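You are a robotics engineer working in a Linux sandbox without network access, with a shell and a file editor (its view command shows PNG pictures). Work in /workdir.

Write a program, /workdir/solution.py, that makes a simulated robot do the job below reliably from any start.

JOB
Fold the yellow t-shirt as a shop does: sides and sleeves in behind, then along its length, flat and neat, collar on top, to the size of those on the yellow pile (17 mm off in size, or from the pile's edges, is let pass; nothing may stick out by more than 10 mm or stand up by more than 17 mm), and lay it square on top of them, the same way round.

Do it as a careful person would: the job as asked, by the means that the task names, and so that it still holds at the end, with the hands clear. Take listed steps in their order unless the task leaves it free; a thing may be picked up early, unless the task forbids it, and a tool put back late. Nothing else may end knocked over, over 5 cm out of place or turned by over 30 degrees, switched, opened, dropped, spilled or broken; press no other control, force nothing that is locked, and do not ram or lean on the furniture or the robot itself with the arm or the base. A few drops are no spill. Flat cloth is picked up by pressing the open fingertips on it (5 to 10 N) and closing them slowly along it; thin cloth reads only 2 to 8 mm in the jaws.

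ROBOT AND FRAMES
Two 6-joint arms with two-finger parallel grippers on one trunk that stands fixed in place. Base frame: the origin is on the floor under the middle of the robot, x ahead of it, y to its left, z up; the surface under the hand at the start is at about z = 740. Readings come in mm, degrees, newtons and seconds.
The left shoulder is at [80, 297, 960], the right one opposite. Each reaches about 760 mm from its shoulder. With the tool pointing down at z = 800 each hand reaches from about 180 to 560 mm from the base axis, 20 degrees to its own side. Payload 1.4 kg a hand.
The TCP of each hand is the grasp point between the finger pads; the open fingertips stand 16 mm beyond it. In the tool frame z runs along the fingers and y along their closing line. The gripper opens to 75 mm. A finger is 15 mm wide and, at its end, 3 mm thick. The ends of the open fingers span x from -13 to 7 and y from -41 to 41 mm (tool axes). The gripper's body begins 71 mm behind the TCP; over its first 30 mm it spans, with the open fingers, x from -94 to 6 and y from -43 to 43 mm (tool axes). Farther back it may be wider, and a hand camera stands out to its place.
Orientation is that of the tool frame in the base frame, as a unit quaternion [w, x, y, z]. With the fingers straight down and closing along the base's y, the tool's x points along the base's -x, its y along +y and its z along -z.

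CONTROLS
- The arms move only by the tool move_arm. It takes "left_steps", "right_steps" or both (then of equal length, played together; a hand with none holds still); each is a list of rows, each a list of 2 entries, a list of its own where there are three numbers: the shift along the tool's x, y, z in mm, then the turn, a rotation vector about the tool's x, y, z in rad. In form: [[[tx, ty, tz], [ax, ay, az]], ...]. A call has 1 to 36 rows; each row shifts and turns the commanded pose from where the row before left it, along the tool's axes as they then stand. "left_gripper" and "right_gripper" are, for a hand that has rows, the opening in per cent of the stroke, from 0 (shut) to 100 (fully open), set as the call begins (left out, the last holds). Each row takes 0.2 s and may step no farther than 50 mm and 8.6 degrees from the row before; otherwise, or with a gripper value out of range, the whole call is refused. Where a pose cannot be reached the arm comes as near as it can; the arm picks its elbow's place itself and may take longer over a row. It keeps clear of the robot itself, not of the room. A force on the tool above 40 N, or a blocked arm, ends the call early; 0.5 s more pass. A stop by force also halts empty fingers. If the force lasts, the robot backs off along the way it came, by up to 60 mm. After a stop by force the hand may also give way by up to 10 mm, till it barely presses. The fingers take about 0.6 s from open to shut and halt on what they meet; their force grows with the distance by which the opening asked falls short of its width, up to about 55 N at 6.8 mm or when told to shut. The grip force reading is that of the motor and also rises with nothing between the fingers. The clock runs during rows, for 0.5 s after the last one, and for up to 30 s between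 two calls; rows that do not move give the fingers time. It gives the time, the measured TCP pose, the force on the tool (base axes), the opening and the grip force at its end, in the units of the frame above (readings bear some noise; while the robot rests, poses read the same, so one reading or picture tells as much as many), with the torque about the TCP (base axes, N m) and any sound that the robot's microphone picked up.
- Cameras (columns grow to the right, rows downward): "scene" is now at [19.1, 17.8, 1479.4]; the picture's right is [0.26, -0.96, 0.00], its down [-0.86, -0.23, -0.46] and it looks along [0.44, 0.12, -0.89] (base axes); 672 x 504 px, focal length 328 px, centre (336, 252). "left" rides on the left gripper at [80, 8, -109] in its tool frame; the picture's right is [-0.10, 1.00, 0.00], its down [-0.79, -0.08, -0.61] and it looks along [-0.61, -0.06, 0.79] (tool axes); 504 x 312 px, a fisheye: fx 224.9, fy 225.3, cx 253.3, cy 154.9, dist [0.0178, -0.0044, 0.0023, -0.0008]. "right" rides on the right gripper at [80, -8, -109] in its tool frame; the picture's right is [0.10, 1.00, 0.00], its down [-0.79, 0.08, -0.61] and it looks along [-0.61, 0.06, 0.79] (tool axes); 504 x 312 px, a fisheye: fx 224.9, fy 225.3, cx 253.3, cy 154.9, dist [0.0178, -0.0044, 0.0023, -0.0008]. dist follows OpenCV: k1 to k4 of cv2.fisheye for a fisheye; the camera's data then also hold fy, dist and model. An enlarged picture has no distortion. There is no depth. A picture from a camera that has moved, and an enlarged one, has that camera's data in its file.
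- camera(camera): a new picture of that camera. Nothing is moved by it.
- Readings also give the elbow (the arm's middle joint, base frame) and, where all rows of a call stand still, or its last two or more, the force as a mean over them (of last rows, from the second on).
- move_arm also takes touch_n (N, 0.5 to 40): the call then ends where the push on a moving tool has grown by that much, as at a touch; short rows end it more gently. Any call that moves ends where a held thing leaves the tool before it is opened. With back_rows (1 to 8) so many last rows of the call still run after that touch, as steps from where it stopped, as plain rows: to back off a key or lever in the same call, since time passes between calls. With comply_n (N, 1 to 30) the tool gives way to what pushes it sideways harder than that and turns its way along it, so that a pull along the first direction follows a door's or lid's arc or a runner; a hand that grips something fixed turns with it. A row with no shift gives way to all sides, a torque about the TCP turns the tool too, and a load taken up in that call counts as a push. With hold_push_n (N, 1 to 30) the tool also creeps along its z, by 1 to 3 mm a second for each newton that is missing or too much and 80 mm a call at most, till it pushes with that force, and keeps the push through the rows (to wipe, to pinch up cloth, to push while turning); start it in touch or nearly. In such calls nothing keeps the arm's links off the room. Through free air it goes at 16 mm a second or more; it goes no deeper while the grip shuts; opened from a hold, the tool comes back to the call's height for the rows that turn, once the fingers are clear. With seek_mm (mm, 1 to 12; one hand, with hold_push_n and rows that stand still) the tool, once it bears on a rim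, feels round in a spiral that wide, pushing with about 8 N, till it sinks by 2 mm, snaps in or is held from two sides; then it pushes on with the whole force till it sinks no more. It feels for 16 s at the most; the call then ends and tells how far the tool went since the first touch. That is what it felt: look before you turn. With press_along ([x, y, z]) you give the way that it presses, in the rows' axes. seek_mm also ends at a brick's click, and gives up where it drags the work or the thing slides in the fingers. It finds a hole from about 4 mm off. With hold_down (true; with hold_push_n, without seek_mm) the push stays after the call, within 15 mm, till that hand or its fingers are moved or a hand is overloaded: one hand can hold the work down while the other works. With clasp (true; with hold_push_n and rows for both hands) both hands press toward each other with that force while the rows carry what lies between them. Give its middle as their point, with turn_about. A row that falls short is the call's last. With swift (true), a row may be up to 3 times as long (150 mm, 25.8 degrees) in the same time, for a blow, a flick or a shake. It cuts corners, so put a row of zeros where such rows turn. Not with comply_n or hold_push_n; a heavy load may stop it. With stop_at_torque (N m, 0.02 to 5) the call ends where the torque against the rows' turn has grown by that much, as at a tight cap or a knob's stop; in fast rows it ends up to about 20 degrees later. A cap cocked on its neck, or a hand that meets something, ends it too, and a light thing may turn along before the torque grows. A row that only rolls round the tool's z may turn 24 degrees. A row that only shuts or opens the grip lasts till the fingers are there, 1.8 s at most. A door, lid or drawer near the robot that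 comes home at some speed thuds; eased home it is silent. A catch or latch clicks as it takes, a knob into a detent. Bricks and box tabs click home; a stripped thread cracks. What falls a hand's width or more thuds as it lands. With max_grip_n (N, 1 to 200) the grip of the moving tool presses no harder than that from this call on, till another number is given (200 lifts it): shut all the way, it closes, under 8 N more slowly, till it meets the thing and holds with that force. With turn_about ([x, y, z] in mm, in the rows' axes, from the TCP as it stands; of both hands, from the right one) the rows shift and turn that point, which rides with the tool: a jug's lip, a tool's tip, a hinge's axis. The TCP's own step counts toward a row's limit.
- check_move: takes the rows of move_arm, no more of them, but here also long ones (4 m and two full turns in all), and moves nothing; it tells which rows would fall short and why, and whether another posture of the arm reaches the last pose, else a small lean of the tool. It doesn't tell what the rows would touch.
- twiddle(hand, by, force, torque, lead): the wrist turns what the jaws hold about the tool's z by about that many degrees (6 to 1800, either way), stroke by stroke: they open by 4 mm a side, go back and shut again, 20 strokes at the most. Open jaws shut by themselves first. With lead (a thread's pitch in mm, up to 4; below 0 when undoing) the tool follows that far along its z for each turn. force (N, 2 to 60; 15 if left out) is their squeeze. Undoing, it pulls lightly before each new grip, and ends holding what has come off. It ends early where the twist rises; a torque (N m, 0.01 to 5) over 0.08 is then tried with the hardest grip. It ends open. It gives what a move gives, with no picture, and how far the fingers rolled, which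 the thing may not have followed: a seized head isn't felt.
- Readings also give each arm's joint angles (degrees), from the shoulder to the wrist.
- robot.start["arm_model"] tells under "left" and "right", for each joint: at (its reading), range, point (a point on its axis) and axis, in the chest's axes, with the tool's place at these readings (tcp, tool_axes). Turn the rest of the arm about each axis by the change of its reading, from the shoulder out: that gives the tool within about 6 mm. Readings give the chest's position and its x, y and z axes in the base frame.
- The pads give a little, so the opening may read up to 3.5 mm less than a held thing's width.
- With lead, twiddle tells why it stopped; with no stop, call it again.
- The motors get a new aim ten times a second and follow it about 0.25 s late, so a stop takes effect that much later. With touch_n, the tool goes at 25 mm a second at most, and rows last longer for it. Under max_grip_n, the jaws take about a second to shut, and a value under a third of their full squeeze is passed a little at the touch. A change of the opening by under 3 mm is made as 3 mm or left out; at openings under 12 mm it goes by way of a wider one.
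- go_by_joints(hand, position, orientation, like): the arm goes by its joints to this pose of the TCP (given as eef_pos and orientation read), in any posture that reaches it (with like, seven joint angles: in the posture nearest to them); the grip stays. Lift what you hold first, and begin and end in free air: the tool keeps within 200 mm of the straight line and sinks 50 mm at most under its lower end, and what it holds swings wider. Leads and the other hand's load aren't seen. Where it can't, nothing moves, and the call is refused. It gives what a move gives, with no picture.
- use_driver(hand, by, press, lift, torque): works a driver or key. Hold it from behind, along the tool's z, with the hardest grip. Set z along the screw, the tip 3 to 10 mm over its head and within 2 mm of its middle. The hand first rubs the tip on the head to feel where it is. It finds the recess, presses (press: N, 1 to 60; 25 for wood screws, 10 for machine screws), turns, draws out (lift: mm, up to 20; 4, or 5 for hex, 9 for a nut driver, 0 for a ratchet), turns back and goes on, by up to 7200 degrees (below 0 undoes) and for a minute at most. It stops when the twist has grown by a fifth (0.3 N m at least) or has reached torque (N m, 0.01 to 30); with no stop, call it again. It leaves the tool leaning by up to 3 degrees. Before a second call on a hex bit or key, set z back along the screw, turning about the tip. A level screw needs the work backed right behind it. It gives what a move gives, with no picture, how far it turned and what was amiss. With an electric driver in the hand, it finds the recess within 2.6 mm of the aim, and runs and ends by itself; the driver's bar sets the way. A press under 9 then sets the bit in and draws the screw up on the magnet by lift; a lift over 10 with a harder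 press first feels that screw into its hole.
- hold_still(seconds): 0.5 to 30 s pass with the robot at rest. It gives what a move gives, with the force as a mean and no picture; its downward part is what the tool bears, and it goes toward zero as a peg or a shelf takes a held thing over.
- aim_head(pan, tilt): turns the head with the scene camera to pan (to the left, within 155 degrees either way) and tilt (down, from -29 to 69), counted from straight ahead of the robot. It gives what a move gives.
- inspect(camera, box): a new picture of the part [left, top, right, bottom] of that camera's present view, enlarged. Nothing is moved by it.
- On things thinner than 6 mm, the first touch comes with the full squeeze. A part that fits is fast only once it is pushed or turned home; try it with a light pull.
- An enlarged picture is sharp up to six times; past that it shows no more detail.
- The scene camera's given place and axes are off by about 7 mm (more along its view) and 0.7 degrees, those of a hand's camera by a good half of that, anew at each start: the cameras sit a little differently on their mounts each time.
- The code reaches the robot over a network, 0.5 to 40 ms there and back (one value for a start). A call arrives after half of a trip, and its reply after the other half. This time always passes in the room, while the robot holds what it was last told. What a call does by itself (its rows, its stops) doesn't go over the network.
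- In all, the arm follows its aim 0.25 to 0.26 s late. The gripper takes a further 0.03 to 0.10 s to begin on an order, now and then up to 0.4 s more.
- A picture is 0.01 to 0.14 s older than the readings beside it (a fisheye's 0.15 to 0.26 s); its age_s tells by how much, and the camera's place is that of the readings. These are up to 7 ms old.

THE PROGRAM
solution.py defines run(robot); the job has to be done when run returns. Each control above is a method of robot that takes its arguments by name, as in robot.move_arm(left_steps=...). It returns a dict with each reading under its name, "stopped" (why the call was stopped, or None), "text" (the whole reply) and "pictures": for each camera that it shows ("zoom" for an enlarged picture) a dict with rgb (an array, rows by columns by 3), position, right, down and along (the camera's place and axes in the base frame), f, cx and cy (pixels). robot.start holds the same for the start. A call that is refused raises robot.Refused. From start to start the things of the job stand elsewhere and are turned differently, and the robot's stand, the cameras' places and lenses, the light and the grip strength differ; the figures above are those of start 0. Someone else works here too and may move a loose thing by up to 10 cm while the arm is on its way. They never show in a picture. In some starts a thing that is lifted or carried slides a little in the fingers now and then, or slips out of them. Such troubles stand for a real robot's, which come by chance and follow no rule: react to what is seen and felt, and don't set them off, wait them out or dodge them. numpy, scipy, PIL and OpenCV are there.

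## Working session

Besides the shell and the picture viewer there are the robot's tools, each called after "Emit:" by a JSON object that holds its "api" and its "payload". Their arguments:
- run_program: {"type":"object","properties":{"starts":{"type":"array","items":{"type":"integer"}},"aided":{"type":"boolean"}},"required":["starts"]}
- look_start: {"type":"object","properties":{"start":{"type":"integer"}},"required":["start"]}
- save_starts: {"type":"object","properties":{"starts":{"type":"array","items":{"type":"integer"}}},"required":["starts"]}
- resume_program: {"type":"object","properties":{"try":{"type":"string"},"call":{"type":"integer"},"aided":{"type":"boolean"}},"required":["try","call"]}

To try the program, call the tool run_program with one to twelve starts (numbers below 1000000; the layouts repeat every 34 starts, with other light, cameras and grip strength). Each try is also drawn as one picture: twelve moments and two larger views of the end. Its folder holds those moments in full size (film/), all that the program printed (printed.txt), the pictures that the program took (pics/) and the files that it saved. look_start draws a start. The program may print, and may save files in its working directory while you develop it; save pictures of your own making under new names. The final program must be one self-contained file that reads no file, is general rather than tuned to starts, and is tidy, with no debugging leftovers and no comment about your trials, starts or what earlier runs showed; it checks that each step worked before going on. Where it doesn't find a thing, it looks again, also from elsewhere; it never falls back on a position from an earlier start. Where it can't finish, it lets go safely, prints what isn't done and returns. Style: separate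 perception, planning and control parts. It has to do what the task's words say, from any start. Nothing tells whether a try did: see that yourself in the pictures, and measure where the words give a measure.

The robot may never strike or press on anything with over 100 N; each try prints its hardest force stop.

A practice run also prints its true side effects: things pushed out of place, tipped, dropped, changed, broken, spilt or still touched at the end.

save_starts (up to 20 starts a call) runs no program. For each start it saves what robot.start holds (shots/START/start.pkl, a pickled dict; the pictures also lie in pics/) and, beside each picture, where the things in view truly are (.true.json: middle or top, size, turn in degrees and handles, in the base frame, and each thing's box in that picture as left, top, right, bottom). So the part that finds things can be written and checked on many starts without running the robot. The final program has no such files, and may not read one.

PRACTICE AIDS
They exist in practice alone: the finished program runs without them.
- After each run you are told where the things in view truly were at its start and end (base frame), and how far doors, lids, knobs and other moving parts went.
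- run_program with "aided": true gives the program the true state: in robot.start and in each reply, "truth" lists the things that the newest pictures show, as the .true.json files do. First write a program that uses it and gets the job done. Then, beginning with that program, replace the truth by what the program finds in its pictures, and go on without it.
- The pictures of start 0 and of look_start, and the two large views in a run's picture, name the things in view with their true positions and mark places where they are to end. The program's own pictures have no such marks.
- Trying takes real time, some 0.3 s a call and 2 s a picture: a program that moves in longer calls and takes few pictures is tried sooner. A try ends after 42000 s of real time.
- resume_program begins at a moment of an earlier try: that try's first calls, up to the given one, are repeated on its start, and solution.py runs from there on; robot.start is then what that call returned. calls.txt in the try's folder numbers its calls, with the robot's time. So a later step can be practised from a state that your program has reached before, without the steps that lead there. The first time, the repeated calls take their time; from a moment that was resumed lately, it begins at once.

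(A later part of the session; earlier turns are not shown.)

```bash
cd /workdir/dev; cat ctl.py kin.py dbg.py
```

```text
# ---------------------------------------------------------------- control

FRICTION = np.radians([0.33, 1.0, 1.15, 1.85, 1.2, 1.5])     # how far each joint trails its command
STIFFNESS = np.array([80, 80, 80, 10, 10, 10.0])              # N m for each radian that a joint is held back
FINGER_POINT = np.array([5.5, 2.5, 16.0])                     # the finger's point as the hand camera sees it, jaws shut
ROW_MM, ROW_RAD = 48.0, np.radians(8.3)
STROKE = 75.0


class Arm:
    """One arm: what it was told, what it reads, and what the pictures say about its true place."""

    def __init__(self, start, hand):
        self.hand, self.chain = hand, Chain(start, hand)
        # joint offsets (6), base shift (2), camera shift (3) and turn (3) on its mount
        self.errors = np.zeros(14)
        self.doubt = np.diag(np.r_[np.radians([0.9, 1.5, 1.5, 2.2, 1.6, 2.3]), 6, 6, 4, 4, 5, [0.006] * 3] ** 2)
        self.seen_at = None
        self.read(start)
        self.command, self.lead, self.goal = self.pose, np.zeros(6), self.chain.goal(self.q, 0.0)

    def read(self, reply):
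        self.joints = np.radians(np.array(reply[self.hand + "_joint angles"])[Chain.JOINTS])
        self.pose = np.array(reply[self.hand + "_eef_pos"]), quaternion_matrix(reply[self.hand + "_orientation"])
        self.force = np.array(reply[self.hand + "_contact_force"])
        self.opening = reply[self.hand + "_opening"]

    @property
    def q(self):
        """The joints as they truly stand."""
        return self.joints + self.errors[:6]

    @property
    def tip(self):
        return self.chain.tip(self.q)

    def friction(self, q):
        """The friction grows at the shoulder with the reach."""
        reach = np.linalg.norm((self.chain.tip(q) - self.chain.points[0])[:2])
        return FRICTION * np.r_[1, 1 + 0.0027 * max(reach - 200, 0), 1 + 0.0004 * max(reach - 200, 0), 1, 1, 1]

    def bend(self, q, force):
        """How far the command must lie beyond this posture for the fingertips to push with the force."""
        tcp, tool, points, axes = self.chain.forward(q)
        return cross(axes, tcp + tool @ TIP - points) @ force / 1000 / STIFFNESS

    def commands(self, postures, force):
        """Poses to command so that the joints, for all their friction, pass through these true postures."""
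        now, lead, poses, told = self.q, self.lead, [], []
        for q in postures:
            way, band = q - now, self.friction(q)
            moves = np.abs(way) > np.radians(0.13)
            keeps = (lead * way > 0) & (np.abs(lead) > 0.6 * band) & (np.abs(lead) < 1.6 * band) & (len(postures) <= 4)
            lead = np.where(moves & ~keeps, np.sign(way) * band, lead)
            now = np.where(moves, q, now)
            told.append(now - self.errors[:6] + lead + self.bend(now, force))
            poses.append(self.chain.forward(told[-1])[:2])
        return poses, told

    def halted(self):
        """A stop has made the measured pose the commanded one."""
        self.command, self.lead = self.pose, np.zeros(6)
        self.goal = replace(self.chain.goal(self.q, self.goal.heading), slack=self.goal.slack)

    def _camera_at(self, camera, errors):
        """The hand camera's true pose if the arm had these errors."""
        read_tcp, read_tool, _, _ = self.chain.forward(self.joints)
        tcp, tool, _, _ = self.chain.forward(self.joints + errors[:6], np.r_[errors[6:8], 0])
        true = copy.copy(camera)
        true.position = tcp + tool @ (read_tool.T @ (camera.position - read_tcp) + errors[8:11])
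        true.axes = tool @ Rot.from_rotvec(errors[11:]).as_matrix() @ read_tool.T @ camera.axes
        return true

    def true_camera(self, camera):
        return self._camera_at(camera, self.errors)

    def _slopes(self, measure):
        steps = np.diag(np.sqrt(np.diag(self.doubt)) * 0.01)
        here = measure(self.errors)
        return here, np.array([(measure(self.errors + s) - here) / s.sum() for s in steps]).T

    def _accept(self, errors, doubt):
        self.errors, self.doubt = errors, (doubt + doubt.T) / 2
        self.chain.shift, self.chain.offsets = np.r_[errors[6:8], 0], errors[:6]

    def learn_fingers(self, camera):
        """Where the camera sits on its mount, from where it sees the empty fingers' points."""
        for side in (-1, 1):
            point = (FINGER_POINT + (0, self.opening / 2, 0)) * (1, side, 1)

            def pixel(errors):
                tcp, tool, _, _ = self.chain.forward(self.joints + errors[:6], np.r_[errors[6:8], 0])
                return self._camera_at(camera, errors).project(tcp + tool @ point)

            expected, slopes = self._slopes(pixel)
            seen = fingertip_pixel(camera, expected)
            spread = slopes @ self.doubt @ slopes.T + 1.5 ** 2 * np.eye(2)
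            if seen is not None and (seen - expected) @ np.linalg.solve(spread, seen - expected) < 14:
                gain = self.doubt @ slopes.T @ np.linalg.inv(spread)
                self._accept(self.errors + gain @ (seen - expected), self.doubt - gain @ slopes @ self.doubt)

    def learn_touch(self, z, error=1.5):
        """The fingertips rest on something at height z."""
        def height(errors):
            return self.chain.tip(self.joints + errors[:6])[2:]

        expected, slopes = self._slopes(height)
        spread = slopes @ self.doubt @ slopes.T + error ** 2
        gain = self.doubt @ slopes.T / spread
        note(f"  {self.hand} touch: off {expected[0] - z:.1f} sd {np.sqrt(spread[0, 0]):.1f}")
        self._accept(self.errors + gain @ (z - expected), self.doubt - gain @ slopes @ self.doubt)

    def learn_place(self, camera, grid, field, z=CLOTH_Z):
        """Where the arm truly is, from cloth edges that the scene camera has mapped. False if they don't match."""
        if self.seen_at is not None:
            moved = min(np.abs(self.joints - self.seen_at).max() / 0.4, 1.0)
            self.doubt[:6, :6] += np.eye(6) * np.radians(0.08 + 0.25 * moved) ** 2
        self.seen_at = self.joints
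        pivot, true = self.tip, self.true_camera(camera)

        def move(errors):
            other = self._camera_at(camera, errors)
            turn = other.axes @ true.axes.T
            return np.r_[other.position - pivot - turn @ (true.position - pivot), Rot.from_matrix(turn).as_rotvec()]

        _, slopes = self._slopes(move)
        prior = slopes @ self.doubt @ slopes.T
        change, posterior, share, count = register(true, grid, field, prior, pivot, z)
        surprise = change @ np.linalg.solve(prior, change)
        note(f"  {self.hand} sees: change {change[:3].round(1)} {np.degrees(change[3:]).round(1)} share {share:.2f} n {count} surprise {surprise:.0f}")
        if share < 0.45 or count < 80 or surprise > 70:
            return False
        gain = self.doubt @ slopes.T @ np.linalg.inv(prior)
        self._accept(self.errors + gain @ change, self.doubt - gain @ (prior - posterior) @ gain.T)
        return True


class Motion:
    """Moves both arms together along planned postures."""

    def __init__(self, robot):
        self.robot = robot
        self.arms = {hand: Arm(robot.start, hand) for hand in HANDS}
        self.chains = {hand: arm.chain for hand, arm in self.arms.items()}
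        self.stopped, self.fell_short = None, False

    def _read(self, reply):
        for arm in self.arms.values():
            arm.read(reply)
        self.reply = reply

    def _call(self, rows, opening=None, **options):
        for hand in rows:
            options[hand + "_steps"] = rows[hand]
            if opening is not None:
                options[hand + "_gripper"] = 100 * opening / STROKE
        self._read(self.robot.move_arm(**options))
        self.stopped = self.reply["stopped"]
        if self.stopped:
            note(f"  STOP {self.stopped}")
            for arm in self.arms.values():
                arm.halted()

    def _find_command(self, hands):
        """After a row fell short the commanded pose is unknown; a stop at the slightest push makes it the measured one."""
        for way in (1, -1, 1):
            self._call({hand: [[(self.arms[hand].pose[1].T @ UP * way * 6).tolist(), [0, 0, 0]]] * 3 for hand in hands},
                       touch_n=0.5)
            if self.stopped:
                return
        for hand in hands:
            self.arms[hand].halted()

    def follow(self, postures, opening=None, rest=0, forces=None):
        """Play lists of true postures, one a row; opening is in mm. Gives the reason if it ended early."""
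        count = max(len(way) for way in postures.values()) + rest
        forces = forces or {hand: np.zeros(3) for hand in postures}
        plans = {hand: self.arms[hand].commands(list(way) + [way[-1]] * (count - len(way)), forces[hand])
                 for hand, way in postures.items()}
        rows, last = [], {hand: self.arms[hand].command for hand in plans}
        for i in range(count):
            steps = {hand: (poses[i][0] - last[hand][0], Rot.from_matrix(last[hand][1].T @ poses[i][1]).as_rotvec())
                     for hand, (poses, _) in plans.items()}
            parts = int(max(max(np.linalg.norm(s) / ROW_MM, np.linalg.norm(t) / ROW_RAD) for s, t in steps.values())) + 1
            for _ in range(parts):
                row = {}
                for hand, (shift, turn) in steps.items():
                    place, tool = last[hand]
                    last[hand] = place + shift / parts, tool @ Rot.from_rotvec(turn / parts).as_matrix()
                    row[hand] = [(tool.T @ shift / parts).tolist(), (turn / parts).tolist()], last[hand], plans[hand][1][i]
                rows.append(row)
        for first in range(0, len(rows), 36):
            chunk = rows[first:first + 36]
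            self._call({hand: [row[hand][0] for row in chunk] for hand in plans}, opening)
            reason = self.stopped or next((text for key, text in self.reply.items() if "hand out of reach" in key), None)
            self.fell_short = bool(reason and not self.stopped)
            if reason:
                if self.fell_short:
                    note(f"  SHORT {[k[:5] for k in self.reply if 'out of reach' in k]} {reason}")
                    self._find_command(plans)
                return reason
            for hand in plans:
                arm = self.arms[hand]
                _, arm.command, told = chunk[-1][hand]
                band = 1.6 * arm.friction(arm.q)
                arm.lead = np.clip(told - arm.joints - arm.bend(arm.q, forces[hand]), -band, band)
        return None

    def postures(self):
        return {hand: arm.q for hand, arm in self.arms.items()}

    def glide(self, route, step=25.0, opening=None, rest=0, forces=None):
        """Move the fingertips through a list of {hand: goal}, in straight lines of `step` mm a row."""
        rows, starts = [], {hand: self.arms[hand].goal for hand in route[0]}
        for ends in route:
            length = max(max(np.linalg.norm(ends[h].tip - starts[h].tip) / step,
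                             np.abs(np.subtract(astuple(ends[h])[1:4], astuple(starts[h])[1:4])).max() / 6) for h in ends)
            count = max(1, int(np.ceil(length - 0.05)))
            rows += [{h: starts[h].toward(ends[h], i / count) for h in ends} for i in range(1, count + 1)]
            starts = ends
        for caution in range(3):
            postures, now, worst = {hand: [] for hand in starts}, self.postures(), (0,)
            for chain in self.chains.values():
                chain.caution = caution
            for row in rows:
                now, miss, gap = solve_both(self.chains, row, now, steady=True)
                for hand in row:
                    postures[hand].append(now[hand])
                if miss > worst[0]: worst = (miss, gap, " ".join(f"{h[0]} {row[h].tip.round()} q {np.degrees(now[h]).round()}" for h in row))
            if worst[0] > 15: note("  hard goal miss %.0f gap %.0f %s" % worst)
            for hand, goal in starts.items():
                self.arms[hand].goal = goal
            reason = self.follow(postures, opening, rest, forces)
            if not (reason and self.fell_short):
                break
            rows = rows[np.argmin([sum(np.linalg.norm(g.tip - self.arms[h].tip) for h, g in row.items()) for row in rows]):]
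        for chain in self.chains.values():
            chain.caution = 0
        return reason

    def clearance(self, postures):
        """The least gap between the two arms in these postures."""
        return ball_gaps(*(arm.chain.balls(postures.get(hand, arm.q)) for hand, arm in self.arms.items())).min()

    def travel(self, goals, opening=None):
        """Swing to the goals together, or one arm after the other where that keeps them farther apart."""
        ends, _, _ = solve_both(self.chains, goals, {h: q for h, q in self.postures().items() if h not in goals})

        def gap(order):
            at, least = {}, 40.0
            for hands in order:
                for share in np.linspace(0.1, 1, 10):
                    at.update({h: self.arms[h].q + share * (ends[h] - self.arms[h].q) for h in hands})
                    least = min(least, self.clearance(at))
            return least - 5 * len(order)

        order = max([[tuple(goals)]] + ([[("left",), ("right",)], [("right",), ("left",)]] if len(goals) > 1 else []), key=gap)
        if gap(order) < 25: note(f"  travel {order} gap {gap(order):.0f}")
        for hands in order:
            reason = self.swing({hand: ends[hand] for hand in hands}, opening)
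            if reason:
                return reason
            for hand in hands:
                self.arms[hand].goal = goals[hand]
        return None

    def swing(self, ends, opening=None, clear=850.0):
        """Go by the joints to these postures, with the empty fingertips kept high on the way."""
        count = 2
        for hand, end in ends.items():
            arm = self.arms[hand]
            poses = [arm.chain.forward(q)[:2] for q in np.linspace(arm.q, end, 9)]
            count = max(count, *(8 * max(np.linalg.norm(b[0] - a[0]) / 40, Rot.from_matrix(a[1].T @ b[1]).magnitude() / 0.125)
                                 for a, b in zip(poses, poses[1:])))
        count, postures = int(np.ceil(count)), {}
        for hand, end in ends.items():
            arm, way = self.arms[hand], []
            heights = arm.tip[2], arm.chain.tip(end)[2]
            for i, q in enumerate(np.linspace(arm.q, end, count + 1)[1:-1], 1):
                goal = arm.chain.goal(q, 0.0)
                height = min(clear, heights[0] + 25 * i, heights[1] + 25 * (count - i))
                way.append(arm.chain.solve(goal.but(UP * max(height - goal.tip[2], 0), slack=0.3), q)[0])
            postures[hand] = way + [end]
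        return self.follow(postures, opening)

    def bear(self, loads):
        """Press straight down with so many newtons, from where the fingertips rest."""
        for hand, load in loads.items():
            arm = self.arms[hand]
            band = arm.friction(arm.q)
            arm.lead = np.clip(arm.bend(arm.q, -UP * load), -band / 2, band / 2)
        return self.follow({hand: [self.arms[hand].q] for hand in loads}, forces={hand: -UP * load for hand, load in loads.items()})

    def grip(self, hands, opening, **options):
        """Set the jaws and leave the arms as they are."""
        self._call({hand: [[[0, 0, 0], [0, 0, 0]]] for hand in hands}, opening, **options)
        return self.stopped

# ---------------------------------------------------------------- kinematics

HANDS = ("left", "right")
OTHER = {"left": "right", "right": "left"}
UP = np.array([0.0, 0.0, 1.0])
TIP = np.array([-2.0, 0.0, 16.0])          # middle of the fingers' ends, tool axes
TIP_HALF_WIDTH = 8.0
PLATE = np.array([[-120.0, -415.0, 820.0], [163.0, 415.0, 882.0]])      # the slab that carries the arms
JOINT_LIMITS = np.radians([[-130, 130], [-60, 105], [34, 152], [-81, 81], [12, 168], [-112, 112]])
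# Balls (link, x, y, z, radius) that hold an arm: upper arm, forearm, wrist and hand, each in its own axes.
ARM_BALLS = np.array([[0, 0, 0, 0, 50], [0, 65, 0, 2, 44], [0, 132, 0, 0, 50], [0, 201, 0, 0, 48], [0, 280, 0, 2, 60],
                      [1, 61, 0, 26, 46], [1, 31, 0, 58, 85], [1, 115, 0, 10, 40], [1, 162, 0, 0, 30],
                      [1, 211, 0, 18, 42], [1, 250, 0, -22, 39], [2, 14, 0, -2, 49], [2, 96, 0, 24, 35],
                      [3, 85, 0, -118, 18], [3, 40, 0, -115, 10], [3, -85, 53, -64, 15], [3, -85, -53, -64, 15],
                      [3, -46, 0, -159, 32], [3, -44, 0, -100, 35], [3, -15, 45, -48, 15], [3, -15, -45, -48, 15],
                      [3, -3, 30, 0, 10], [3, -3, -30, 0, 10]])
ARM_GAP = 38.0
JOINT_STEP = 0.25
# Balls (x, y, z, radius; tool axes) round the camera, the gripper's body and the wrist.
HAND_BALLS = np.array([[80, 0, -109, 27], [40, 0, -115, 12], [-88, 37, -80, 10], [-88, -37, -80, 10],
                       [0, 37, -80, 10], [0, -37, -80, 10], [-44, 0, -140, 45], [-44, 0, -205, 52],
                       [-3, 25, 0, 24], [-3, -25, 0, 24]], float)


def turn_matrix(axis, angle):
    return cv2.Rodrigues(np.asarray(axis, float) * angle)[0]


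def quaternion_matrix(q):
    return Rot.from_quat([q[1], q[2], q[3], q[0]]).as_matrix()


def cross(a, b):
    return a[..., [1, 2, 0]] * b[..., [2, 0, 1]] - a[..., [2, 0, 1]] * b[..., [1, 2, 0]]


def ball_gaps(a, b):
    return np.linalg.norm(a[:, None] - b[None], axis=2) - ARM_BALLS[:, 4, None] - ARM_BALLS[:, 4]


@dataclass
class Goal:
    """Where the fingertips are to be, and how the hand should stand (degrees).

    The jaws close across the heading. Lean points the fingers along the heading, tilt points them to its left.
    Slack 0 holds tilt and heading fast, slack 1 lets them yield to the reach; the lean always yields.
    """
    tip: np.ndarray
    heading: float
    lean: float = 0.0
    tilt: float = 0.0
    slack: float = 0.0
    floor: float = TABLE_Z

    def toward(self, other, share):
        return Goal(*(a + (b - a) * share for a, b in zip(astuple(self), astuple(other))))

    def but(self, shift=(0, 0, 0), **changes):
        return replace(self, tip=self.tip + np.asarray(shift, float), **changes)


class Chain:
    """One arm's joints and links."""

    JOINTS = [0, 1, 3, 4, 5, 6]

    def __init__(self, start, hand):
        model = start["arm_model"][hand]
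        chest_axes, chest = np.array(start["chest axes"]), np.array(start["chest position"])
        self.zero = np.radians(np.array(model["at"])[self.JOINTS])
        self.points = np.array(model["point"])[self.JOINTS] @ chest_axes + chest
        axes = np.array(model["axis"])[self.JOINTS] @ chest_axes
        self.axes = axes / np.linalg.norm(axes, axis=1, keepdims=True)
        self.tcp = np.array(start[hand + "_eef_pos"], float)
        self.tool = quaternion_matrix(start[hand + "_orientation"])
        self.shift, self.offsets = np.zeros(3), np.zeros(6)
        self.side = 1 if hand == "left" else -1
        self.caution = 0            # raised to keep farther from the joints' ends and from the other arm

    def forward(self, q, shift=0.0):
        """TCP, tool axes, and a point on and the axis of each joint."""
        turn, place, points, axes = np.eye(3), np.zeros(3) + shift, [], []
        for axis, point, angle in zip(self.axes, self.points, q - self.zero):
            points.append(turn @ point + place)
            axes.append(turn @ axis)
            turn = turn @ turn_matrix(axis, angle)
            place = points[-1] - turn @ point
        return turn @ self.tcp + place, turn @ self.tool, np.array(points), np.array(axes)

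    def tip(self, q):
        tcp, tool, _, _ = self.forward(q, self.shift)
        return tcp + tool @ TIP - UP * TIP_HALF_WIDTH * abs(tool[2, 0])

    def goal(self, q, near_heading):
        """The goal that this posture fulfils."""
        tool = self.forward(q)[1]
        heading = np.degrees(np.arctan2(-tool[0, 1], tool[1, 1]))
        heading = near_heading + (heading - near_heading + 180) % 360 - 180
        return Goal(self.tip(q), heading, np.degrees(np.arctan2(-tool[2, 0], -tool[2, 2])),
                    np.degrees(np.arcsin(tool[2, 1])))

    def balls(self, q):
        """Centres of the ARM_BALLS, as the robot itself reckons them."""
        tcp, tool, points, axes = self.forward(q - self.offsets)
        along = np.diff(points[1:5], axis=0)
        along /= np.linalg.norm(along, axis=1, keepdims=True)
        frames = np.r_[np.stack([along, np.tile(axes[1], (3, 1)), cross(along, axes[1])], -1), [tool]]
        link = ARM_BALLS[:, 0]
        return np.r_[points[1:4], [tcp]][link] + np.einsum("kij,kj->ki", frames[link], ARM_BALLS[:, 1:4])

    def _errors(self, q, goal, other, before):
        """Weighted misses of the goal, of the joint limits and of the clearances, and their slopes."""
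        tcp, tool, points, axes = self.forward(q, self.shift)
        ahead, left = np.r_[direction(goal.heading), 0], np.r_[direction(goal.heading + 90), 0]
        end = tcp + tool @ TIP
        misses = [(end - UP * TIP_HALF_WIDTH * abs(tool[2, 0]) - goal.tip) / 0.3]
        slopes = [cross(axes, end - points).T / 0.3]
        tilt, lean = np.radians(goal.tilt), np.radians(goal.lean)
        upright = UP * np.cos(tilt) - left * np.sin(tilt)
        beside = ahead * np.cos(lean) + upright * np.sin(lean)
        for axis, normal, give in ((tool[:, 1], upright, 0.7 + 14 * goal.slack), (tool[:, 1], ahead, 3 + 12 * goal.slack),
                                   (tool[:, 2], beside, 15)):
            misses.append([axis @ normal / np.radians(give)])
            slopes.append([cross(axes, axis) @ normal / np.radians(give)])
        beyond = q - self.offsets - np.clip(q - self.offsets, *(JOINT_LIMITS + self.caution * np.radians([3, -3])).T)
        if before is not None:
            beyond += q - np.clip(q, before - JOINT_STEP, before + JOINT_STEP)
        misses.append(beyond / 0.005)
        slopes.append(np.diag(beyond != 0) / 0.005)
        centres = tcp + HAND_BALLS[:, :3] @ tool.T
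        off_plate = centres - np.clip(centres, *PLATE)
        off_plate[~off_plate.any(1)] = (1e-3, 0, 0)
        span = np.linalg.norm(off_plate, axis=1)
        for centre, (_, _, z, radius), offset, gap in zip(centres, HAND_BALLS, off_plate, span):
            over_floor = centre[2] - goal.floor - radius - 10 if z < 0 else 0.0
            for room, way in ((over_floor, UP), (gap - radius - 20, offset / gap)):
                if room < 0:
                    misses.append([room])
                    slopes.append([cross(axes, centre - points) @ way])
        if other is not None:
            own = self.balls(q)
            gaps = ball_gaps(own, other) - 12 * self.caution
            for i in np.nonzero(gaps.min(1) < ARM_GAP)[0]:
                way = own[i] - other[gaps[i].argmin()]
                moving = np.arange(6) < (2, 3, 4, 6)[ARM_BALLS[i, 0]]
                misses.append([(gaps[i].min() - ARM_GAP) / 2])
                slopes.append([cross(axes, own[i] - points) @ way / np.linalg.norm(way) * moving / 2])
        return np.concatenate(misses), np.vstack(slopes)

    def guess(self, goal):
        """A rough posture for the goal."""
        base = self.points[0]
        toward = bearing(goal.tip - base)
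        roll = (goal.heading - toward + 180) % 360 - 180
        return np.radians([toward * np.sign(self.axes[0, 2]), 35, 95, 40, 90, np.clip(roll, -105, 105) * self.side])

    def solve(self, goal, q=None, other=None, before=None):
        """The posture that best meets the goal, and its miss (under 10 is good).

        It keeps clear of the other arm's balls, and within one row's step of the posture before.
        """
        q = self.guess(goal) if q is None else q
        misses, slopes = self._errors(q, goal, other, before)
        damping = 2.0
        for _ in range(60):
            step = -np.linalg.solve(slopes.T @ slopes + damping * np.eye(6), slopes.T @ misses)
            step *= min(1.0, 0.15 / (np.abs(step).max() + 1e-12))
            q = q + step
            misses, slopes = self._errors(q, goal, other, before)
            if np.abs(step).max() < 3e-4:
                break
            damping *= 1.18
        return q, float(misses @ misses)


def solve_both(chains, goals, postures, steady=False):
    """Postures for the hands that have goals, clear of each other; the worst miss; and the gap between the arms."""
    before, postures, misses = postures if steady else {}, dict(postures), {}
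    for hand, goal in goals.items():
        postures[hand], misses[hand] = chains[hand].solve(goal, postures.get(hand), None, before.get(hand))
    for _ in range(4):
        balls = {hand: chains[hand].balls(postures[hand]) for hand in HANDS}
        gap = ball_gaps(*balls.values()).min()
        if gap - 12 * chains["left"].caution > ARM_GAP - 4:
            break
        for hand, goal in goals.items():
            free = postures[hand]
            best, misses[hand] = chains[hand].solve(goal, free, balls[OTHER[hand]], before.get(hand))
            postures[hand] = best if len(goals) == 1 or _ > 0 or hand != next(iter(goals)) else (best + free) / 2
            balls[hand] = chains[hand].balls(postures[hand])
    return postures, max(misses.values()), float(ball_gaps(*balls.values()).min())

import os, time, pickle, json
_T0 = time.time()
START = int(os.getcwd().split("start")[-1].split("_")[0]) if "start" in os.path.basename(os.getcwd()) else 0
VAR = START // 34
np.set_printoptions(precision=1, suppress=True, linewidth=170)
def note(text):
    with open("log.txt", "a") as f: f.write(text + "\n")
def state(m, tag, hands=("left", "right")):
    s = f"[{tag}] t={m.reply['t']:.1f} real={time.time()-_T0:.0f} gap={m.clearance({}):.0f}"
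    for h in hands:
        a = m.arms[h]; g = a.chain.goal(a.q, a.goal.heading)
        s += f"\n    {h[0]} tip={a.tip.round(1)} e={(a.tip-a.goal.tip).round(1)} h/l/t={g.heading:.0f}/{g.lean:.0f}/{g.tilt:.0f} F={a.force} o={a.opening}"
    note(s)
def keep(name, view, frame, polys=(), z=745, u=(-60, 500), v=(-280, 280)):
    U, V = np.meshgrid(np.arange(u[1], u[0], -1.0), np.arange(v[1], v[0], -1.0), indexing="ij")
    px = view.cameras[-1].project(np.dstack([frame.at(U, V), np.full(U.shape, z)])).astype(np.float32)
    im = cv2.remap(view.cameras[-1].rgb, px[..., 0], px[..., 1], cv2.INTER_LINEAR)
    for poly in polys:
        l = frame.local(poly)
        for a, b in zip(l, np.roll(l, -1, 0)):
            for p in np.linspace(a, b, max(2, int(np.linalg.norm(a - b) / 6))): cv2.circle(im, (int(round(v[1] - p[1])), int(round(u[1] - p[0]))), 1, (0, 0, 255), -1)
    cv2.imwrite(f"top_{name}.png", im[..., ::-1])
def rect(frame, u0, u1, half=94.5): return frame.at(np.array([u0, u0, u1, u1], float), np.array([half, -half, -half, half]))
```

```bash
cd /workdir/runs; for s in 0 150 299 376 225; do echo "=== $s"; sed -n '/^5:/,$p' 022_start$s/log.txt | cut -c1-260; done
```

```text
=== 0
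5: at [315.    5.7] 11.1 shift [2. 4.] -1.4 left [88. 88. 88. 94. 92. 92. 88. 88. 89.] right [-94. -90. -90. -89. -88. -89. -89. -88. -90.] end 224 [220. 213. 223. 218. 206. 205. 204. 211. 210. 206.]
  TRUTH top 785 own [[500, 85, 750], [513, 36, 749], [450, 90, 766], [364, 117, 758]] neck [535, 48, 744] corners [[306, 95, 764], [348, -82, 753], [549, -32, 770], [492, 137, 742]]
  SLAB [367, -370, 771] 20 tilt 0
  SLAB [375, -361, 750] 18 tilt 0
PILE [ 357.9 -372.7] 20.8 share 1.00
  left sees: change [6.1 0.8 4.9] [-0.2 -0.7  0.3] share 0.43 n 100 surprise 3
  right sees: change [16.8 -6.5  5.1] [-0.6 -2.1  0. ] share 0.86 n 211 surprise 28
  survey {'left': array([ 0.5, -0. , -0.5]), 'right': array([16.3, -6.5,  5.1])}
  left sees: change [ 3.3 -2.4  1.7] [ 0.1 -0.9 -0.2] share 0.71 n 382 surprise 2
  right sees: change [ 0.1 -4.6 -7.3] [-1.4  0.2  0.4] share 0.48 n 212 surprise 11
[press 12] t=174.5 real=4176 gap=66
    l tip=[411.9 106.2 744.3] e=[-6.5  4.2  0. ] h/l/t=11/7/-11 F=[ 2.5 -0.2 11.4] o=54.1
    r tip=[449.1 -44.4 740.8] e=[2.  0.1 6.5] h/l/t=11/8/12 F=[-0.4  0.5 10.2] o=54.1
[shut] t=176.9 real=4418 gap=42
    l tip=[416.3  88.7 744.7] e=[ 2.1 -5.7  3.4] h/l/t=12/7/-13 F=[-2.7  2.4 10.5] o=6.5
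    r tip=[445.3 -33.8 739.7] e=[-1.4 -1.2  1.9] h/l/t=10/7/12 F=[-0.9 -2.  10.2] o=6.1
  got {'left': array([115.4,  62. ]), 'right': array([120.3, -63.8])} edges {'left': 90.0, 'right': -90.0} at 120
[hung] t=179.5 real=4618 gap=76
    l tip=[357.6  77.9 913.8] e=[ 1.  -3.1  1.8] h/l/t=12/32/-36 F=[-0.1  0.  -2.8] o=6.1
    r tip=[387.8 -44.2 913.8] e=[1.  3.2 1.8] h/l/t=11/34/36 F=[ 0.5  1.1 -1.4] o=5.5
  TRUTH top 958 own [[424, 93, 877], [456, 3, 882], [399, 76, 911], [310, 97, 902]] neck [445, 46, 906] corners [[268, 78, 865], [329, -89, 856], [466, -58, 911], [414, 127, 943]]
  SLAB [367, -370, 771] 20 tilt 0
  SLAB [375, -361, 750] 18 tilt 0
  switch {'left': array([-2.5,  2.4, -3.4]), 'right': array([-1.9,  3.3,  7.4])}
[over] t=184.3 real=4912 gap=37
    l tip=[ 275.6 -335.8  899.1] e=[  5.4  -0.4 -12.9] h/l/t=21/1/-37 F=[-3.  5. -2.] o=6.1
    r tip=[ 319.8 -457.9  908.4] e=[-1.9 -1.  -3.6] h/l/t=25/62/37 F=[-0.2  3.2 -0.9] o=5.5
  TRUTH top 949 own [[320, -331, 836], [362, -423, 866], [316, -345, 880], [235, -312, 894]] neck [369, -382, 884] corners [[213, -318, 854], [276, -494, 834], [393, -469, 916], [330, -288, 906]]
  SLAB [367, -370, 771] 20 tilt 0
  SLAB [375, -361, 750] 18 tilt 0
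  TRUTH top 832 own [[360, -302, 783], [410, -397, 783], [376, -310, 805], [283, -300, 803]] neck [429, -339, 783] corners [[233, -322, 797], [322, -493, 790], [463, -427, 783], [379, -257, 821]]
  SLAB [367, -370, 771] 20 tilt 0
  SLAB [375, -361, 750] 18 tilt 0
[laid] t=188.3 real=5227 gap=75
    l tip=[ 331.7 -312.4  795.2] e=[-5.9 -2.5 -4.8] h/l/t=21/16/-36 F=[-0.5 -1.   4.2] o=6.1
    r tip=[ 387.8 -430.9  803.7] e=[-1.3  0.4  3.7] h/l/t=20/20/36 F=[-3.2  1.8  1.1] o=5.5
  local {'left': array([109. ,  65.6]), 'right': array([119.3, -65.1])} half 66
  TRUTH top 833 own [[360, -301, 783], [410, -397, 783], [377, -307, 805], [274, -294, 798]] neck [429, -334, 783] corners [[231, -322, 793], [320, -493, 790], [464, -424, 783], [388, -252, 816]]
  SLAB [367, -370, 771] 20 tilt 0
  SLAB [375, -361, 750] 18 tilt 0
[end] t=199.1 real=5333 gap=466
    l tip=[ 148.1  534.9 1005.2] e=[-1.9 -5.1  5.2] h/l/t=69/9/2 F=[1.3 2.7 0.6] o=24.1
    r tip=[  91.1 -540.7 1000.2] e=[ 1.1 -0.7  0.2] h/l/t=-82/11/-0 F=[ 0.6 -2.6  1.9] o=23.6
=== 150
5: at [320.5  24.5] 2.9 shift [17.   4.8] -3.3 left [95. 94. 93. 92. 91. 91. 90. 89. 90.] right [-94. -93. -92. -92. -91. -91. -90. -90. -89.] end 219 [211. 212. 219. 206. 198. 194. 195. 196. 205. 201.]
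  TRUTH top 777 own [[499, 77, 760], [500, 28, 755], [419, 70, 759], [424, 63, 752]] neck [517, 38, 745] corners [[316, 121, 767], [320, -62, 755], [526, -49, 761], [506, 126, 759]]
  SLAB [275, -351, 771] 3 tilt 0
  SLAB [286, -346, 750] 0 tilt 0
PILE [ 278.9 -358.9] 2.9 share 1.00
  left sees: change [ 8.5  3.2 -2.8] [ 0.7 -0.4  0.4] share 0.53 n 168 surprise 5
  right sees: change [ 14.7 -15.7   3.1] [-1.5 -1.9 -0.1] share 0.97 n 254 surprise 32
  survey {'left': array([ 7.3,  3.3, -2.9]), 'right': array([ 13.6, -15.1,   3.3])}
  left sees: change [ 0.1 -0.7  0.1] [ 0.  -0.1 -0.1] share 0.23 n 112 surprise 0
  right sees: change [-0.1 -7.1 -6.9] [-1.3  0.5  0.3] share 0.22 n 117 surprise 10
[press 7] t=167.2 real=3760 gap=57
    l tip=[455.8 107.5 748.8] e=[-5.7  0.4  6.5] h/l/t=4/7/-17 F=[-0.5  1.1 10.2] o=53.6
    r tip=[470.4 -46.  752.4] e=[ 1.3 -2.6  5.2] h/l/t=3/8/18 F=[ 0.6 -0.8  7.8] o=54.2
[shut] t=170.3 real=3996 gap=47
    l tip=[455.4  96.1 743.6] e=[-1.5  8.6 -0. ] h/l/t=-0/22/-17 F=[0.6 1.7 8.2] o=5.8
    r tip=[479.  -28.1 748.3] e=[ 9.6 -2.   0.9] h/l/t=1/-4/18 F=[-3.1 -1.9  8.3] o=5.3
  got {'left': array([138.3,  64.7]), 'right': array([155.7, -60.5])} edges {'left': 90.0, 'right': -90.0} at 145
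[hung] t=173.7 real=4254 gap=53
    l tip=[385.6  91.2 941. ] e=[ 2.7 -2.2  4. ] h/l/t=3/39/-29 F=[-0.2  0.  -2.4] o=5.4
    r tip=[409.6 -35.  941.3] e=[3.4 1.8 4.3] h/l/t=3/39/28 F=[-0.3 -1.3 -1.9] o=5.1
  TRUTH top 988 own [[428, 85, 952], [443, 22, 938], [360, 56, 925], [372, 53, 918]] neck [446, 41, 964] corners [[293, 117, 865], [311, -65, 852], [447, -54, 980], [446, 95, 978]]
  SLAB [275, -351, 771] 3 tilt 0
  SLAB [286, -346, 750] 0 tilt 0
  switch {'left': array([0., 0., 0.]), 'right': array([0.4, 0.5, 0.1])}
[over] t=178.7 real=4647 gap=39
    l tip=[ 223.5 -292.8  928.2] e=[ 5.9  3.5 -8.8] h/l/t=-6/15/-32 F=[-2.3  5.9 -2.1] o=5.4
    r tip=[ 237.9 -425.   936.3] e=[-3.1  1.5 -0.7] h/l/t=5/23/33 F=[ 1.6 -1.2  0.2] o=5.1
  TRUTH top 966 own [[255, -305, 901], [269, -369, 901], [181, -329, 922], [190, -335, 914]] neck [279, -351, 910] corners [[164, -266, 838], [183, -457, 852], [290, -438, 952], [256, -281, 944]]
  SLAB [275, -351, 771] 3 tilt 0
  SLAB [286, -346, 750] 0 tilt 0
  TRUTH top 830 own [[344, -303, 798], [351, -373, 784], [271, -323, 811], [277, -330, 805]] neck [366, -346, 783] corners [[177, -260, 798], [202, -451, 795], [374, -436, 810], [375, -298, 792]]
  SLAB [275, -351, 771] 3 tilt 0
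  SLAB [286, -346, 750] 0 tilt 0
[laid] t=183.0 real=4970 gap=59
    l tip=[ 309.3 -292.6  801.5] e=[ 4.8 -0.7  1.5] h/l/t=4/7/-30 F=[-2.6  5.8  1.8] o=5.4
    r tip=[ 328.  -419.2  801.9] e=[0.2 2.9 1.9] h/l/t=2/23/29 F=[-1.8  0.7  0.1] o=5.1
  local {'left': array([143. ,  64.7]), 'right': array([155.3, -62.7])} half 66
  TRUTH top 832 own [[342, -295, 792], [351, -372, 785], [272, -318, 817], [278, -327, 809]] neck [366, -338, 783] corners [[174, -260, 794], [200, -451, 793], [382, -430, 805], [351, -255, 802]]
  SLAB [275, -351, 771] 3 tilt 0
  SLAB [286, -346, 750] 0 tilt 0
[end] t=197.8 real=5333 gap=455
    l tip=[148.7 535.7 999.2] e=[-1.3 -4.3 -0.8] h/l/t=70/9/-0 F=[1.  2.5 1.4] o=24.5
    r tip=[  89.8 -536.4  999.5] e=[-0.2  3.6 -0.5] h/l/t=-82/9/0 F=[ 0.3 -1.9  1.2] o=24.1
=== 299
5: at [306.8  17.9] 9.5 shift [21.4 -4.4] 2.6 left [83. 85. 86. 86. 87. 86. 86. 86. 83.] right [-87. -86. -85. -85. -86. -86. -86. -85. -85.] end 226 [186. 221. 224. 224. 211. 205. 201. 200. 216. 222.]
  TRUTH top 785 own [[492, 59, 757], [491, 42, 746], [442, 107, 773], [422, 102, 751]] neck [514, 67, 742] corners [[304, 107, 761], [327, -65, 752], [538, -15, 751], [500, 126, 766]]
  SLAB [406, -446, 771] 0 tilt 0
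  SLAB [416, -443, 750] -2 tilt 0
PILE [ 405.  -456.4] -0.7 share 1.00
  push 1 176 0 stance -1 0 from [ 405.  -456.4] -0.7 to 407-280j -0.7
[press 2] t=158.7 real=3807 gap=534
    r tip=[ 410.7 -585.8  740.9] e=[ 7.2 -7.4  2.9] h/l/t=-90/-18/2 F=[ 3.1 -3.5  7.5] o=61.0
  right touch: off 0.9 sd 2.5
[pushed] t=163.5 real=3827 gap=529
    r tip=[ 406.2 -381.8  742.6] e=[ 0.3 -1.4 -4.4] h/l/t=-91/-26/-1 F=[ 2.7 -3.4 -1.4] o=61.2
  TRUTH top 785 own [[492, 59, 757], [491, 42, 746], [442, 107, 773], [422, 102, 751]] neck [514, 67, 742] corners [[304, 107, 761], [327, -65, 752], [538, -15, 751], [500, 126, 766]]
PILE [ 408.8 -299.2] 1.7 share 1.00
  left sees: change [ 0.6 -0.4 -0.9] [ 0.2 -0.6 -0.4] share 0.53 n 186 surprise 2
  right sees: change [  7.1 -12.1   0.5] [-1.2 -1.4 -0.4] share 0.68 n 178 surprise 21
  survey {'left': array([-0.4, -0.8, -1.2]), 'right': array([  5.8, -12.4,   1.1])}
  left sees: change [ 1.1 -9.  -5.7] [-0.2 -0.3 -0.7] share 0.65 n 381 surprise 20
  right sees: change [ -0.1   1.8 -11.9] [-1.  -0.   0.6] share 0.89 n 454 surprise 19
[press 17] t=185.5 real=4186 gap=36
    l tip=[439.  111.9 739. ] e=[ 0.9 -0.  -2.1] h/l/t=9/17/-6 F=[-0.1 -0.6  6.6] o=54.2
    r tip=[462.5 -28.6 731.9] e=[ 1.2 -1.1  5.8] h/l/t=9/-1/7 F=[0.5 0.  8.4] o=54.5
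  hard goal miss 26 gap 30 l [442.  96. 738.] q [ 32.  32. 129. -16. 105.  31.] r [460. -13. 731.] q [31. 78. 34. 69. 82. 28.]
[shut] t=188.2 real=4445 gap=27
    l tip=[442.2  93.7 743.4] e=[ 0.5 -2.4  5.2] h/l/t=1/39/-7 F=[ 1.  -0.8  7.9] o=7.5
    r tip=[461.6  -7.1 731.7] e=[1.6 5.6 0.6] h/l/t=3/-5/9 F=[ 1.5  0.3 13.7] o=6.3
  got {'left': array([146. ,  52.6]), 'right': array([148.5, -50.1])} edges {'left': 87.0, 'right': -86.0} at 145
[hung] t=191.8 real=4741 gap=57
    l tip=[368.8  82.3 944.3] e=[-0.6 -6.8  7.3] h/l/t=8/34/-38 F=[ 1.  -3.  -1.3] o=7.0
    r tip=[387.7 -24.9 942.6] e=[-3.9  3.9  5.6] h/l/t=10/33/37 F=[ 0.2  1.4 -2.5] o=6.0
  TRUTH top 999 own [[419, 42, 931], [412, 18, 946], [367, 90, 960], [347, 80, 945]] neck [435, 43, 956] corners [[294, 117, 873], [292, -54, 860], [436, -51, 973], [428, 113, 964]]
  SLAB [411, -292, 771] 2 tilt 0
  SLAB [422, -286, 750] 1 tilt 0
  switch {'left': array([-1.3,  8.3,  1.8]), 'right': array([-1.4, -2.3,  8.5])}
[over] t=195.3 real=5014 gap=52
    l tip=[ 351.4 -243.   932.4] e=[-1.7 -2.2 -4.6] h/l/t=2/33/-36 F=[-1.1  2.5 -0.3] o=7.0
    r tip=[ 359.2 -358.7  932.8] e=[ 0.   2.  -4.2] h/l/t=2/32/36 F=[-1.6  2.9 -1.1] o=6.0
  TRUTH top 983 own [[397, -291, 913], [393, -314, 933], [348, -243, 944], [326, -250, 930]] neck [415, -291, 938] corners [[277, -210, 858], [269, -379, 849], [411, -384, 959], [410, -221, 946]]
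  SLAB [411, -292, 771] 2 tilt 0
  SLAB [422, -286, 750] 1 tilt 0
  TRUTH top 839 own [[478, -295, 790], [477, -313, 791], [437, -244, 812], [412, -248, 801]] neck [503, -292, 788] corners [[319, -380, 793], [499, -383, 810], [500, -224, 807], [333, -207, 794]]
  SLAB [411, -292, 771] 2 tilt 0
  SLAB [422, -286, 750] 1 tilt 0
[laid] t=198.7 real=5282 gap=55
    l tip=[ 440.5 -240.6  802.4] e=[ 0.5 -2.4  2.4] h/l/t=1/21/-37 F=[-3.4  3.1  1.5] o=7.0
    r tip=[ 444.5 -357.3  799. ] e=[-1.7  0.8 -1. ] h/l/t=3/20/36 F=[-4.1  1.4  1. ] o=6.0
  local {'left': array([146.4,  57.6]), 'right': array([146.9, -59.2])} half 60
  TRUTH top 832 own [[475, -284, 791], [474, -304, 790], [430, -222, 806], [404, -234, 799]] neck [504, -268, 783] corners [[320, -205, 807], [319, -377, 794], [502, -358, 796], [493, -198, 792]]
[end] t=208.5 real=5377 gap=461
    l tip=[149.7 538.2 998.5] e=[-0.3 -1.8 -1.5] h/l/t=69/9/0 F=[0.3 1.7 1. ] o=24.0
    r tip=[  92.2 -535.6  999.3] e=[ 2.2  4.4 -0.7] h/l/t=-82/9/-0 F=[ 0.6 -1.2  2.3] o=24.1
=== 376
5: at [318.4  -4.8] 8.6 shift [  8.  -14.4] -1.0 left [85. 83. 84. 82. 82. 82. 82. 82. 84.] right [-82. -82. -83. -82. -82. -82. -82. -82. -81.] end 217 [ 79. 199. 196. 207. 205. 215. 208. 214. 211. 212.]
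  TRUTH top 788 own [[519, 60, 750], [491, 22, 747], [430, 60, 757], [337, 21, 753]] neck [483, 69, 771] corners [[300, 75, 750], [329, -87, 753], [518, -60, 748], [505, 111, 751]]
PILE [ 411.4 -301.5] -13.3 share 1.00
  right sees: change [ 1.5 -5.3 -5.7] [-1.2 -0.1 -0.3] share 0.41 n 264 surprise 6
[press 2] t=180.4 real=4752 gap=383
    r tip=[439.9 -57.  748.6] e=[-2.3 -2.3  3.4] h/l/t=8/8/14 F=[0.1 0.2 9. ] o=52.7
[shut] t=182.6 real=4918 gap=377
    r tip=[442.9 -42.  746.8] e=[5.1 1.2 1.9] h/l/t=8/8/14 F=[-1.2 -2.7 10. ] o=6.5
  got {'right': array([117.6, -55.4])} edges {'left': 81.0, 'right': -83.0} at 115
[over] t=185.9 real=5131 gap=465
    r tip=[ 433.3 -223.8  836.9] e=[-3.1  1.4 -3.1] h/l/t=-13/13/25 F=[ 3.4 -0.4 -1.3] o=6.1
  TRUTH top 855 own [[545, -191, 752], [496, -219, 786], [465, -155, 758], [365, -159, 760]] neck [516, -172, 770] corners [[327, -242, 820], [489, -272, 826], [553, -146, 747], [352, -94, 770]]
  SLAB [404, -302, 771] -13 tilt 0
  SLAB [414, -303, 750] -16 tilt 0
[laid] t=188.5 real=5308 gap=529
    r tip=[ 404.2 -362.1  796.6] e=[ 0.6  1.3 -3.4] h/l/t=-13/14/40 F=[-2.4  2.1  0.4] o=5.8
  TRUTH top 822 own [[532, -279, 789], [481, -326, 788], [450, -243, 796], [348, -253, 792]] neck [500, -274, 792] corners [[299, -351, 788], [469, -399, 790], [535, -233, 779], [331, -190, 794]]
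  SLAB [403, -310, 771] -11 tilt 0
  SLAB [414, -304, 750] -15 tilt 0
  TRUTH top 822 own [[532, -279, 789], [482, -325, 788], [450, -242, 795], [348, -253, 792]] neck [501, -273, 794] corners [[299, -351, 788], [470, -400, 787], [535, -233, 778], [330, -190, 790]]
[press 12] t=202.3 real=5549 gap=445
    r tip=[ 325.7 -280.3  786.4] e=[1.9 0.4 3.4] h/l/t=-13/12/0 F=[-0.5 -1.1  9.3] o=69.7
  TRUTH top 822 own [[532, -278, 789], [482, -325, 788], [450, -242, 796], [348, -253, 792]] neck [501, -273, 794] corners [[298, -351, 787], [470, -400, 787], [535, -232, 778], [330, -190, 787]]
[end] t=206.6 real=5618 gap=462
    l tip=[149.6 541.7 996.3] e=[-0.4  1.7 -3.7] h/l/t=71/10/0 F=[0.4 0.8 1.6] o=67.7
    r tip=[  90.1 -540.5  998.5] e=[ 0.1 -0.5 -1.5] h/l/t=-82/10/-0 F=[-0.3 -0.3 -1.6] o=70.0
=== 225
5: at [298.5  -8.7] 15.8 shift [  8.2 -31.6] 9.0 left [84. 86. 88. 90. 95. 99. 98. 91. 84.] right [-83. -87. -89. -91. -93. -93. -96. -97. -98.] end 218 [196. 193. 208. 201. 214. 209. 211. 214. 218. 192.]
  TRUTH top 788 own [[497, 38, 752], [483, 16, 748], [409, 98, 754], [310, 14, 768]] neck [476, 70, 751] corners [[280, 70, 755], [326, -90, 752], [506, -56, 750], [487, 104, 750]]
  SLAB [310, -425, 771] -20 tilt 0
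  SLAB [319, -422, 750] -23 tilt 0
PILE [ 307.5 -423.5] -20.7 share 1.00
  push 1 128 -10 stance -1 0 from [ 307.5 -423.5] -20.7 to 341-300j -9.2
[press 2] t=164.1 real=4085 gap=534
    r tip=[ 269.7 -540.8  739.4] e=[-4.   0.4  1.4] h/l/t=-110/-26/0 F=[-0.5  0.1  6.3] o=59.5
  right touch: off -0.6 sd 2.3
[pushed] t=168.1 real=4102 gap=530
    r tip=[ 332.9 -400.5  741.1] e=[-1.4 -0.1 -5.9] h/l/t=-100/-26/-0 F=[ 0.5 -2.7 -0.7] o=59.5
  TRUTH top 788 own [[497, 38, 752], [483, 16, 748], [409, 98, 754], [310, 14, 768]] neck [476, 70, 751] corners [[280, 70, 755], [326, -90, 752], [506, -56, 750], [487, 104, 750]]
  SLAB [340, -317, 771] -6 tilt 0
  SLAB [351, -318, 750] -8 tilt 0
PILE [ 339.5 -315.7] -6.3 share 1.00
  left sees: change [10.3  4.9 -4.9] [ 0.7 -0.4  0.7] share 0.64 n 174 surprise 8
  right sees: change [ 13.  -10.6   4.5] [-0.9 -1.7 -0.1] share 0.87 n 215 surprise 19
  survey {'left': array([ 9.3,  5.2, -4.9]), 'right': array([ 11.8, -10.7,   5.2])}
  left sees: change [ -7.3 -11.9  -4.6] [-0.5  1.  -1.2] share 0.59 n 351 surprise 26
  right sees: change [-5.4  3.1 -6.3] [-0.2  1.   0.1] share 0.44 n 185 surprise 5
[press 12] t=189.7 real=4342 gap=43
    l tip=[438.8 108.4 741.4] e=[1.1 3.1 7.1] h/l/t=16/8/-12 F=[ 2.  -1.   9.5] o=54.2
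    r tip=[476.2 -46.2 747.6] e=[-3.6 -3.1  3.4] h/l/t=16/7/12 F=[0.7 1.1 9.2] o=53.6
  hard goal miss 16 gap 34 l [444.  89. 738.] q [22. 51. 86. 37. 79. 41.] r [471. -27. 745.] q [ 31.  41. 108.  -3.  84.  14.]
[shut] t=192.6 real=4549 gap=50
    l tip=[435.4 103.7 736.2] e=[-8.9 14.6 -2.2] h/l/t=20/-4/-8 F=[-1.9  3.8 10.3] o=3.7
    r tip=[465.8 -28.5 749.7] e=[-4.9 -1.5  5.1] h/l/t=24/32/13 F=[ 0.3 -0.9  9.5] o=5.3
  got {'left': array([162.3,  70.8]), 'right': array([155.6, -64.7])} edges {'left': 87.0, 'right': -98.0} at 165
[hung] t=196.0 real=4741 gap=65
    l tip=[357.2  78.7 962.8] e=[ 1.2 -2.5  5.8] h/l/t=16/44/-29 F=[ 1.3  0.8 -1. ] o=3.4
    r tip=[390.9 -58.1 959.5] e=[ 2.8 -1.3  2.5] h/l/t=16/44/29 F=[ 0.6 -0.4 -1.3] o=4.7
  TRUTH top 995 own [[400, -38, 770], [419, -49, 915], [395, 8, 834], [298, 1, 839]] neck [388, 45, 982] corners [[299, 66, 931], [295, -116, 873], [430, -81, 812], [359, 84, 984]]
  SLAB [340, -317, 771] -6 tilt 0
  SLAB [351, -318, 750] -8 tilt 0
  switch {'left': array([ 6.1, 10.6,  5.9]), 'right': array([-0. , -0.2, -0.1])}
[over] t=199.5 real=4940 gap=49
    l tip=[ 301.7 -237.5  950.5] e=[-0.2  2.8 -6.5] h/l/t=-6/43/-27 F=[-1.   4.7 -1.2] o=3.4
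    r tip=[ 279.5 -378.3  953. ] e=[-0.   1.9 -4. ] h/l/t=-7/42/28 F=[ 0.8  1.9 -2.1] o=4.7
  TRUTH top 983 own [[331, -347, 783], [314, -381, 916], [310, -338, 827], [215, -313, 824]] neck [317, -288, 956] corners [[221, -256, 865], [195, -429, 871], [337, -392, 801], [291, -242, 975]]
  SLAB [340, -317, 771] -6 tilt 0
  SLAB [351, -318, 750] -8 tilt 0
  TRUTH top 837 own [[332, -348, 783], [377, -392, 782], [317, -346, 786], [238, -319, 809]] neck [413, -303, 791] corners [[227, -277, 789], [258, -443, 797], [418, -396, 798], [399, -256, 818]]
  SLAB [340, -317, 771] -6 tilt 0
  SLAB [351, -318, 750] -8 tilt 0
[laid] t=203.3 real=5168 gap=65
    l tip=[ 402.2 -246.8  796. ] e=[ 1.9  4.4 -4. ] h/l/t=-6/26/-27 F=[-2.8  4.9  1.1] o=3.4
    r tip=[ 379.2 -391.   798. ] e=[ 1.2  0.2 -2. ] h/l/t=-5/26/28 F=[-1.9  1.6  1.5] o=4.7
  local {'left': array([163.7,  75.4]), 'right': array([156.8, -70.5])} half 71
  TRUTH top 840 own [[332, -348, 783], [377, -392, 783], [317, -346, 786], [236, -319, 807]] neck [410, -301, 783] corners [[228, -273, 796], [255, -442, 792], [416, -420, 808], [406, -251, 799]]
  SLAB [340, -316, 771] -6 tilt 0
  SLAB [351, -318, 750] -8 tilt 0
[end] t=213.5 real=5338 gap=453
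    l tip=[147.  533.9 999.5] e=[-3.  -6.1 -0.5] h/l/t=70/9/0 F=[0.6 2.3 1.1] o=24.5
    r tip=[  90.6 -537.5  997.2] e=[ 0.6  2.5 -2.8] h/l/t=-82/9/0 F=[ 0.5  0.  -2.4] o=23.6
```

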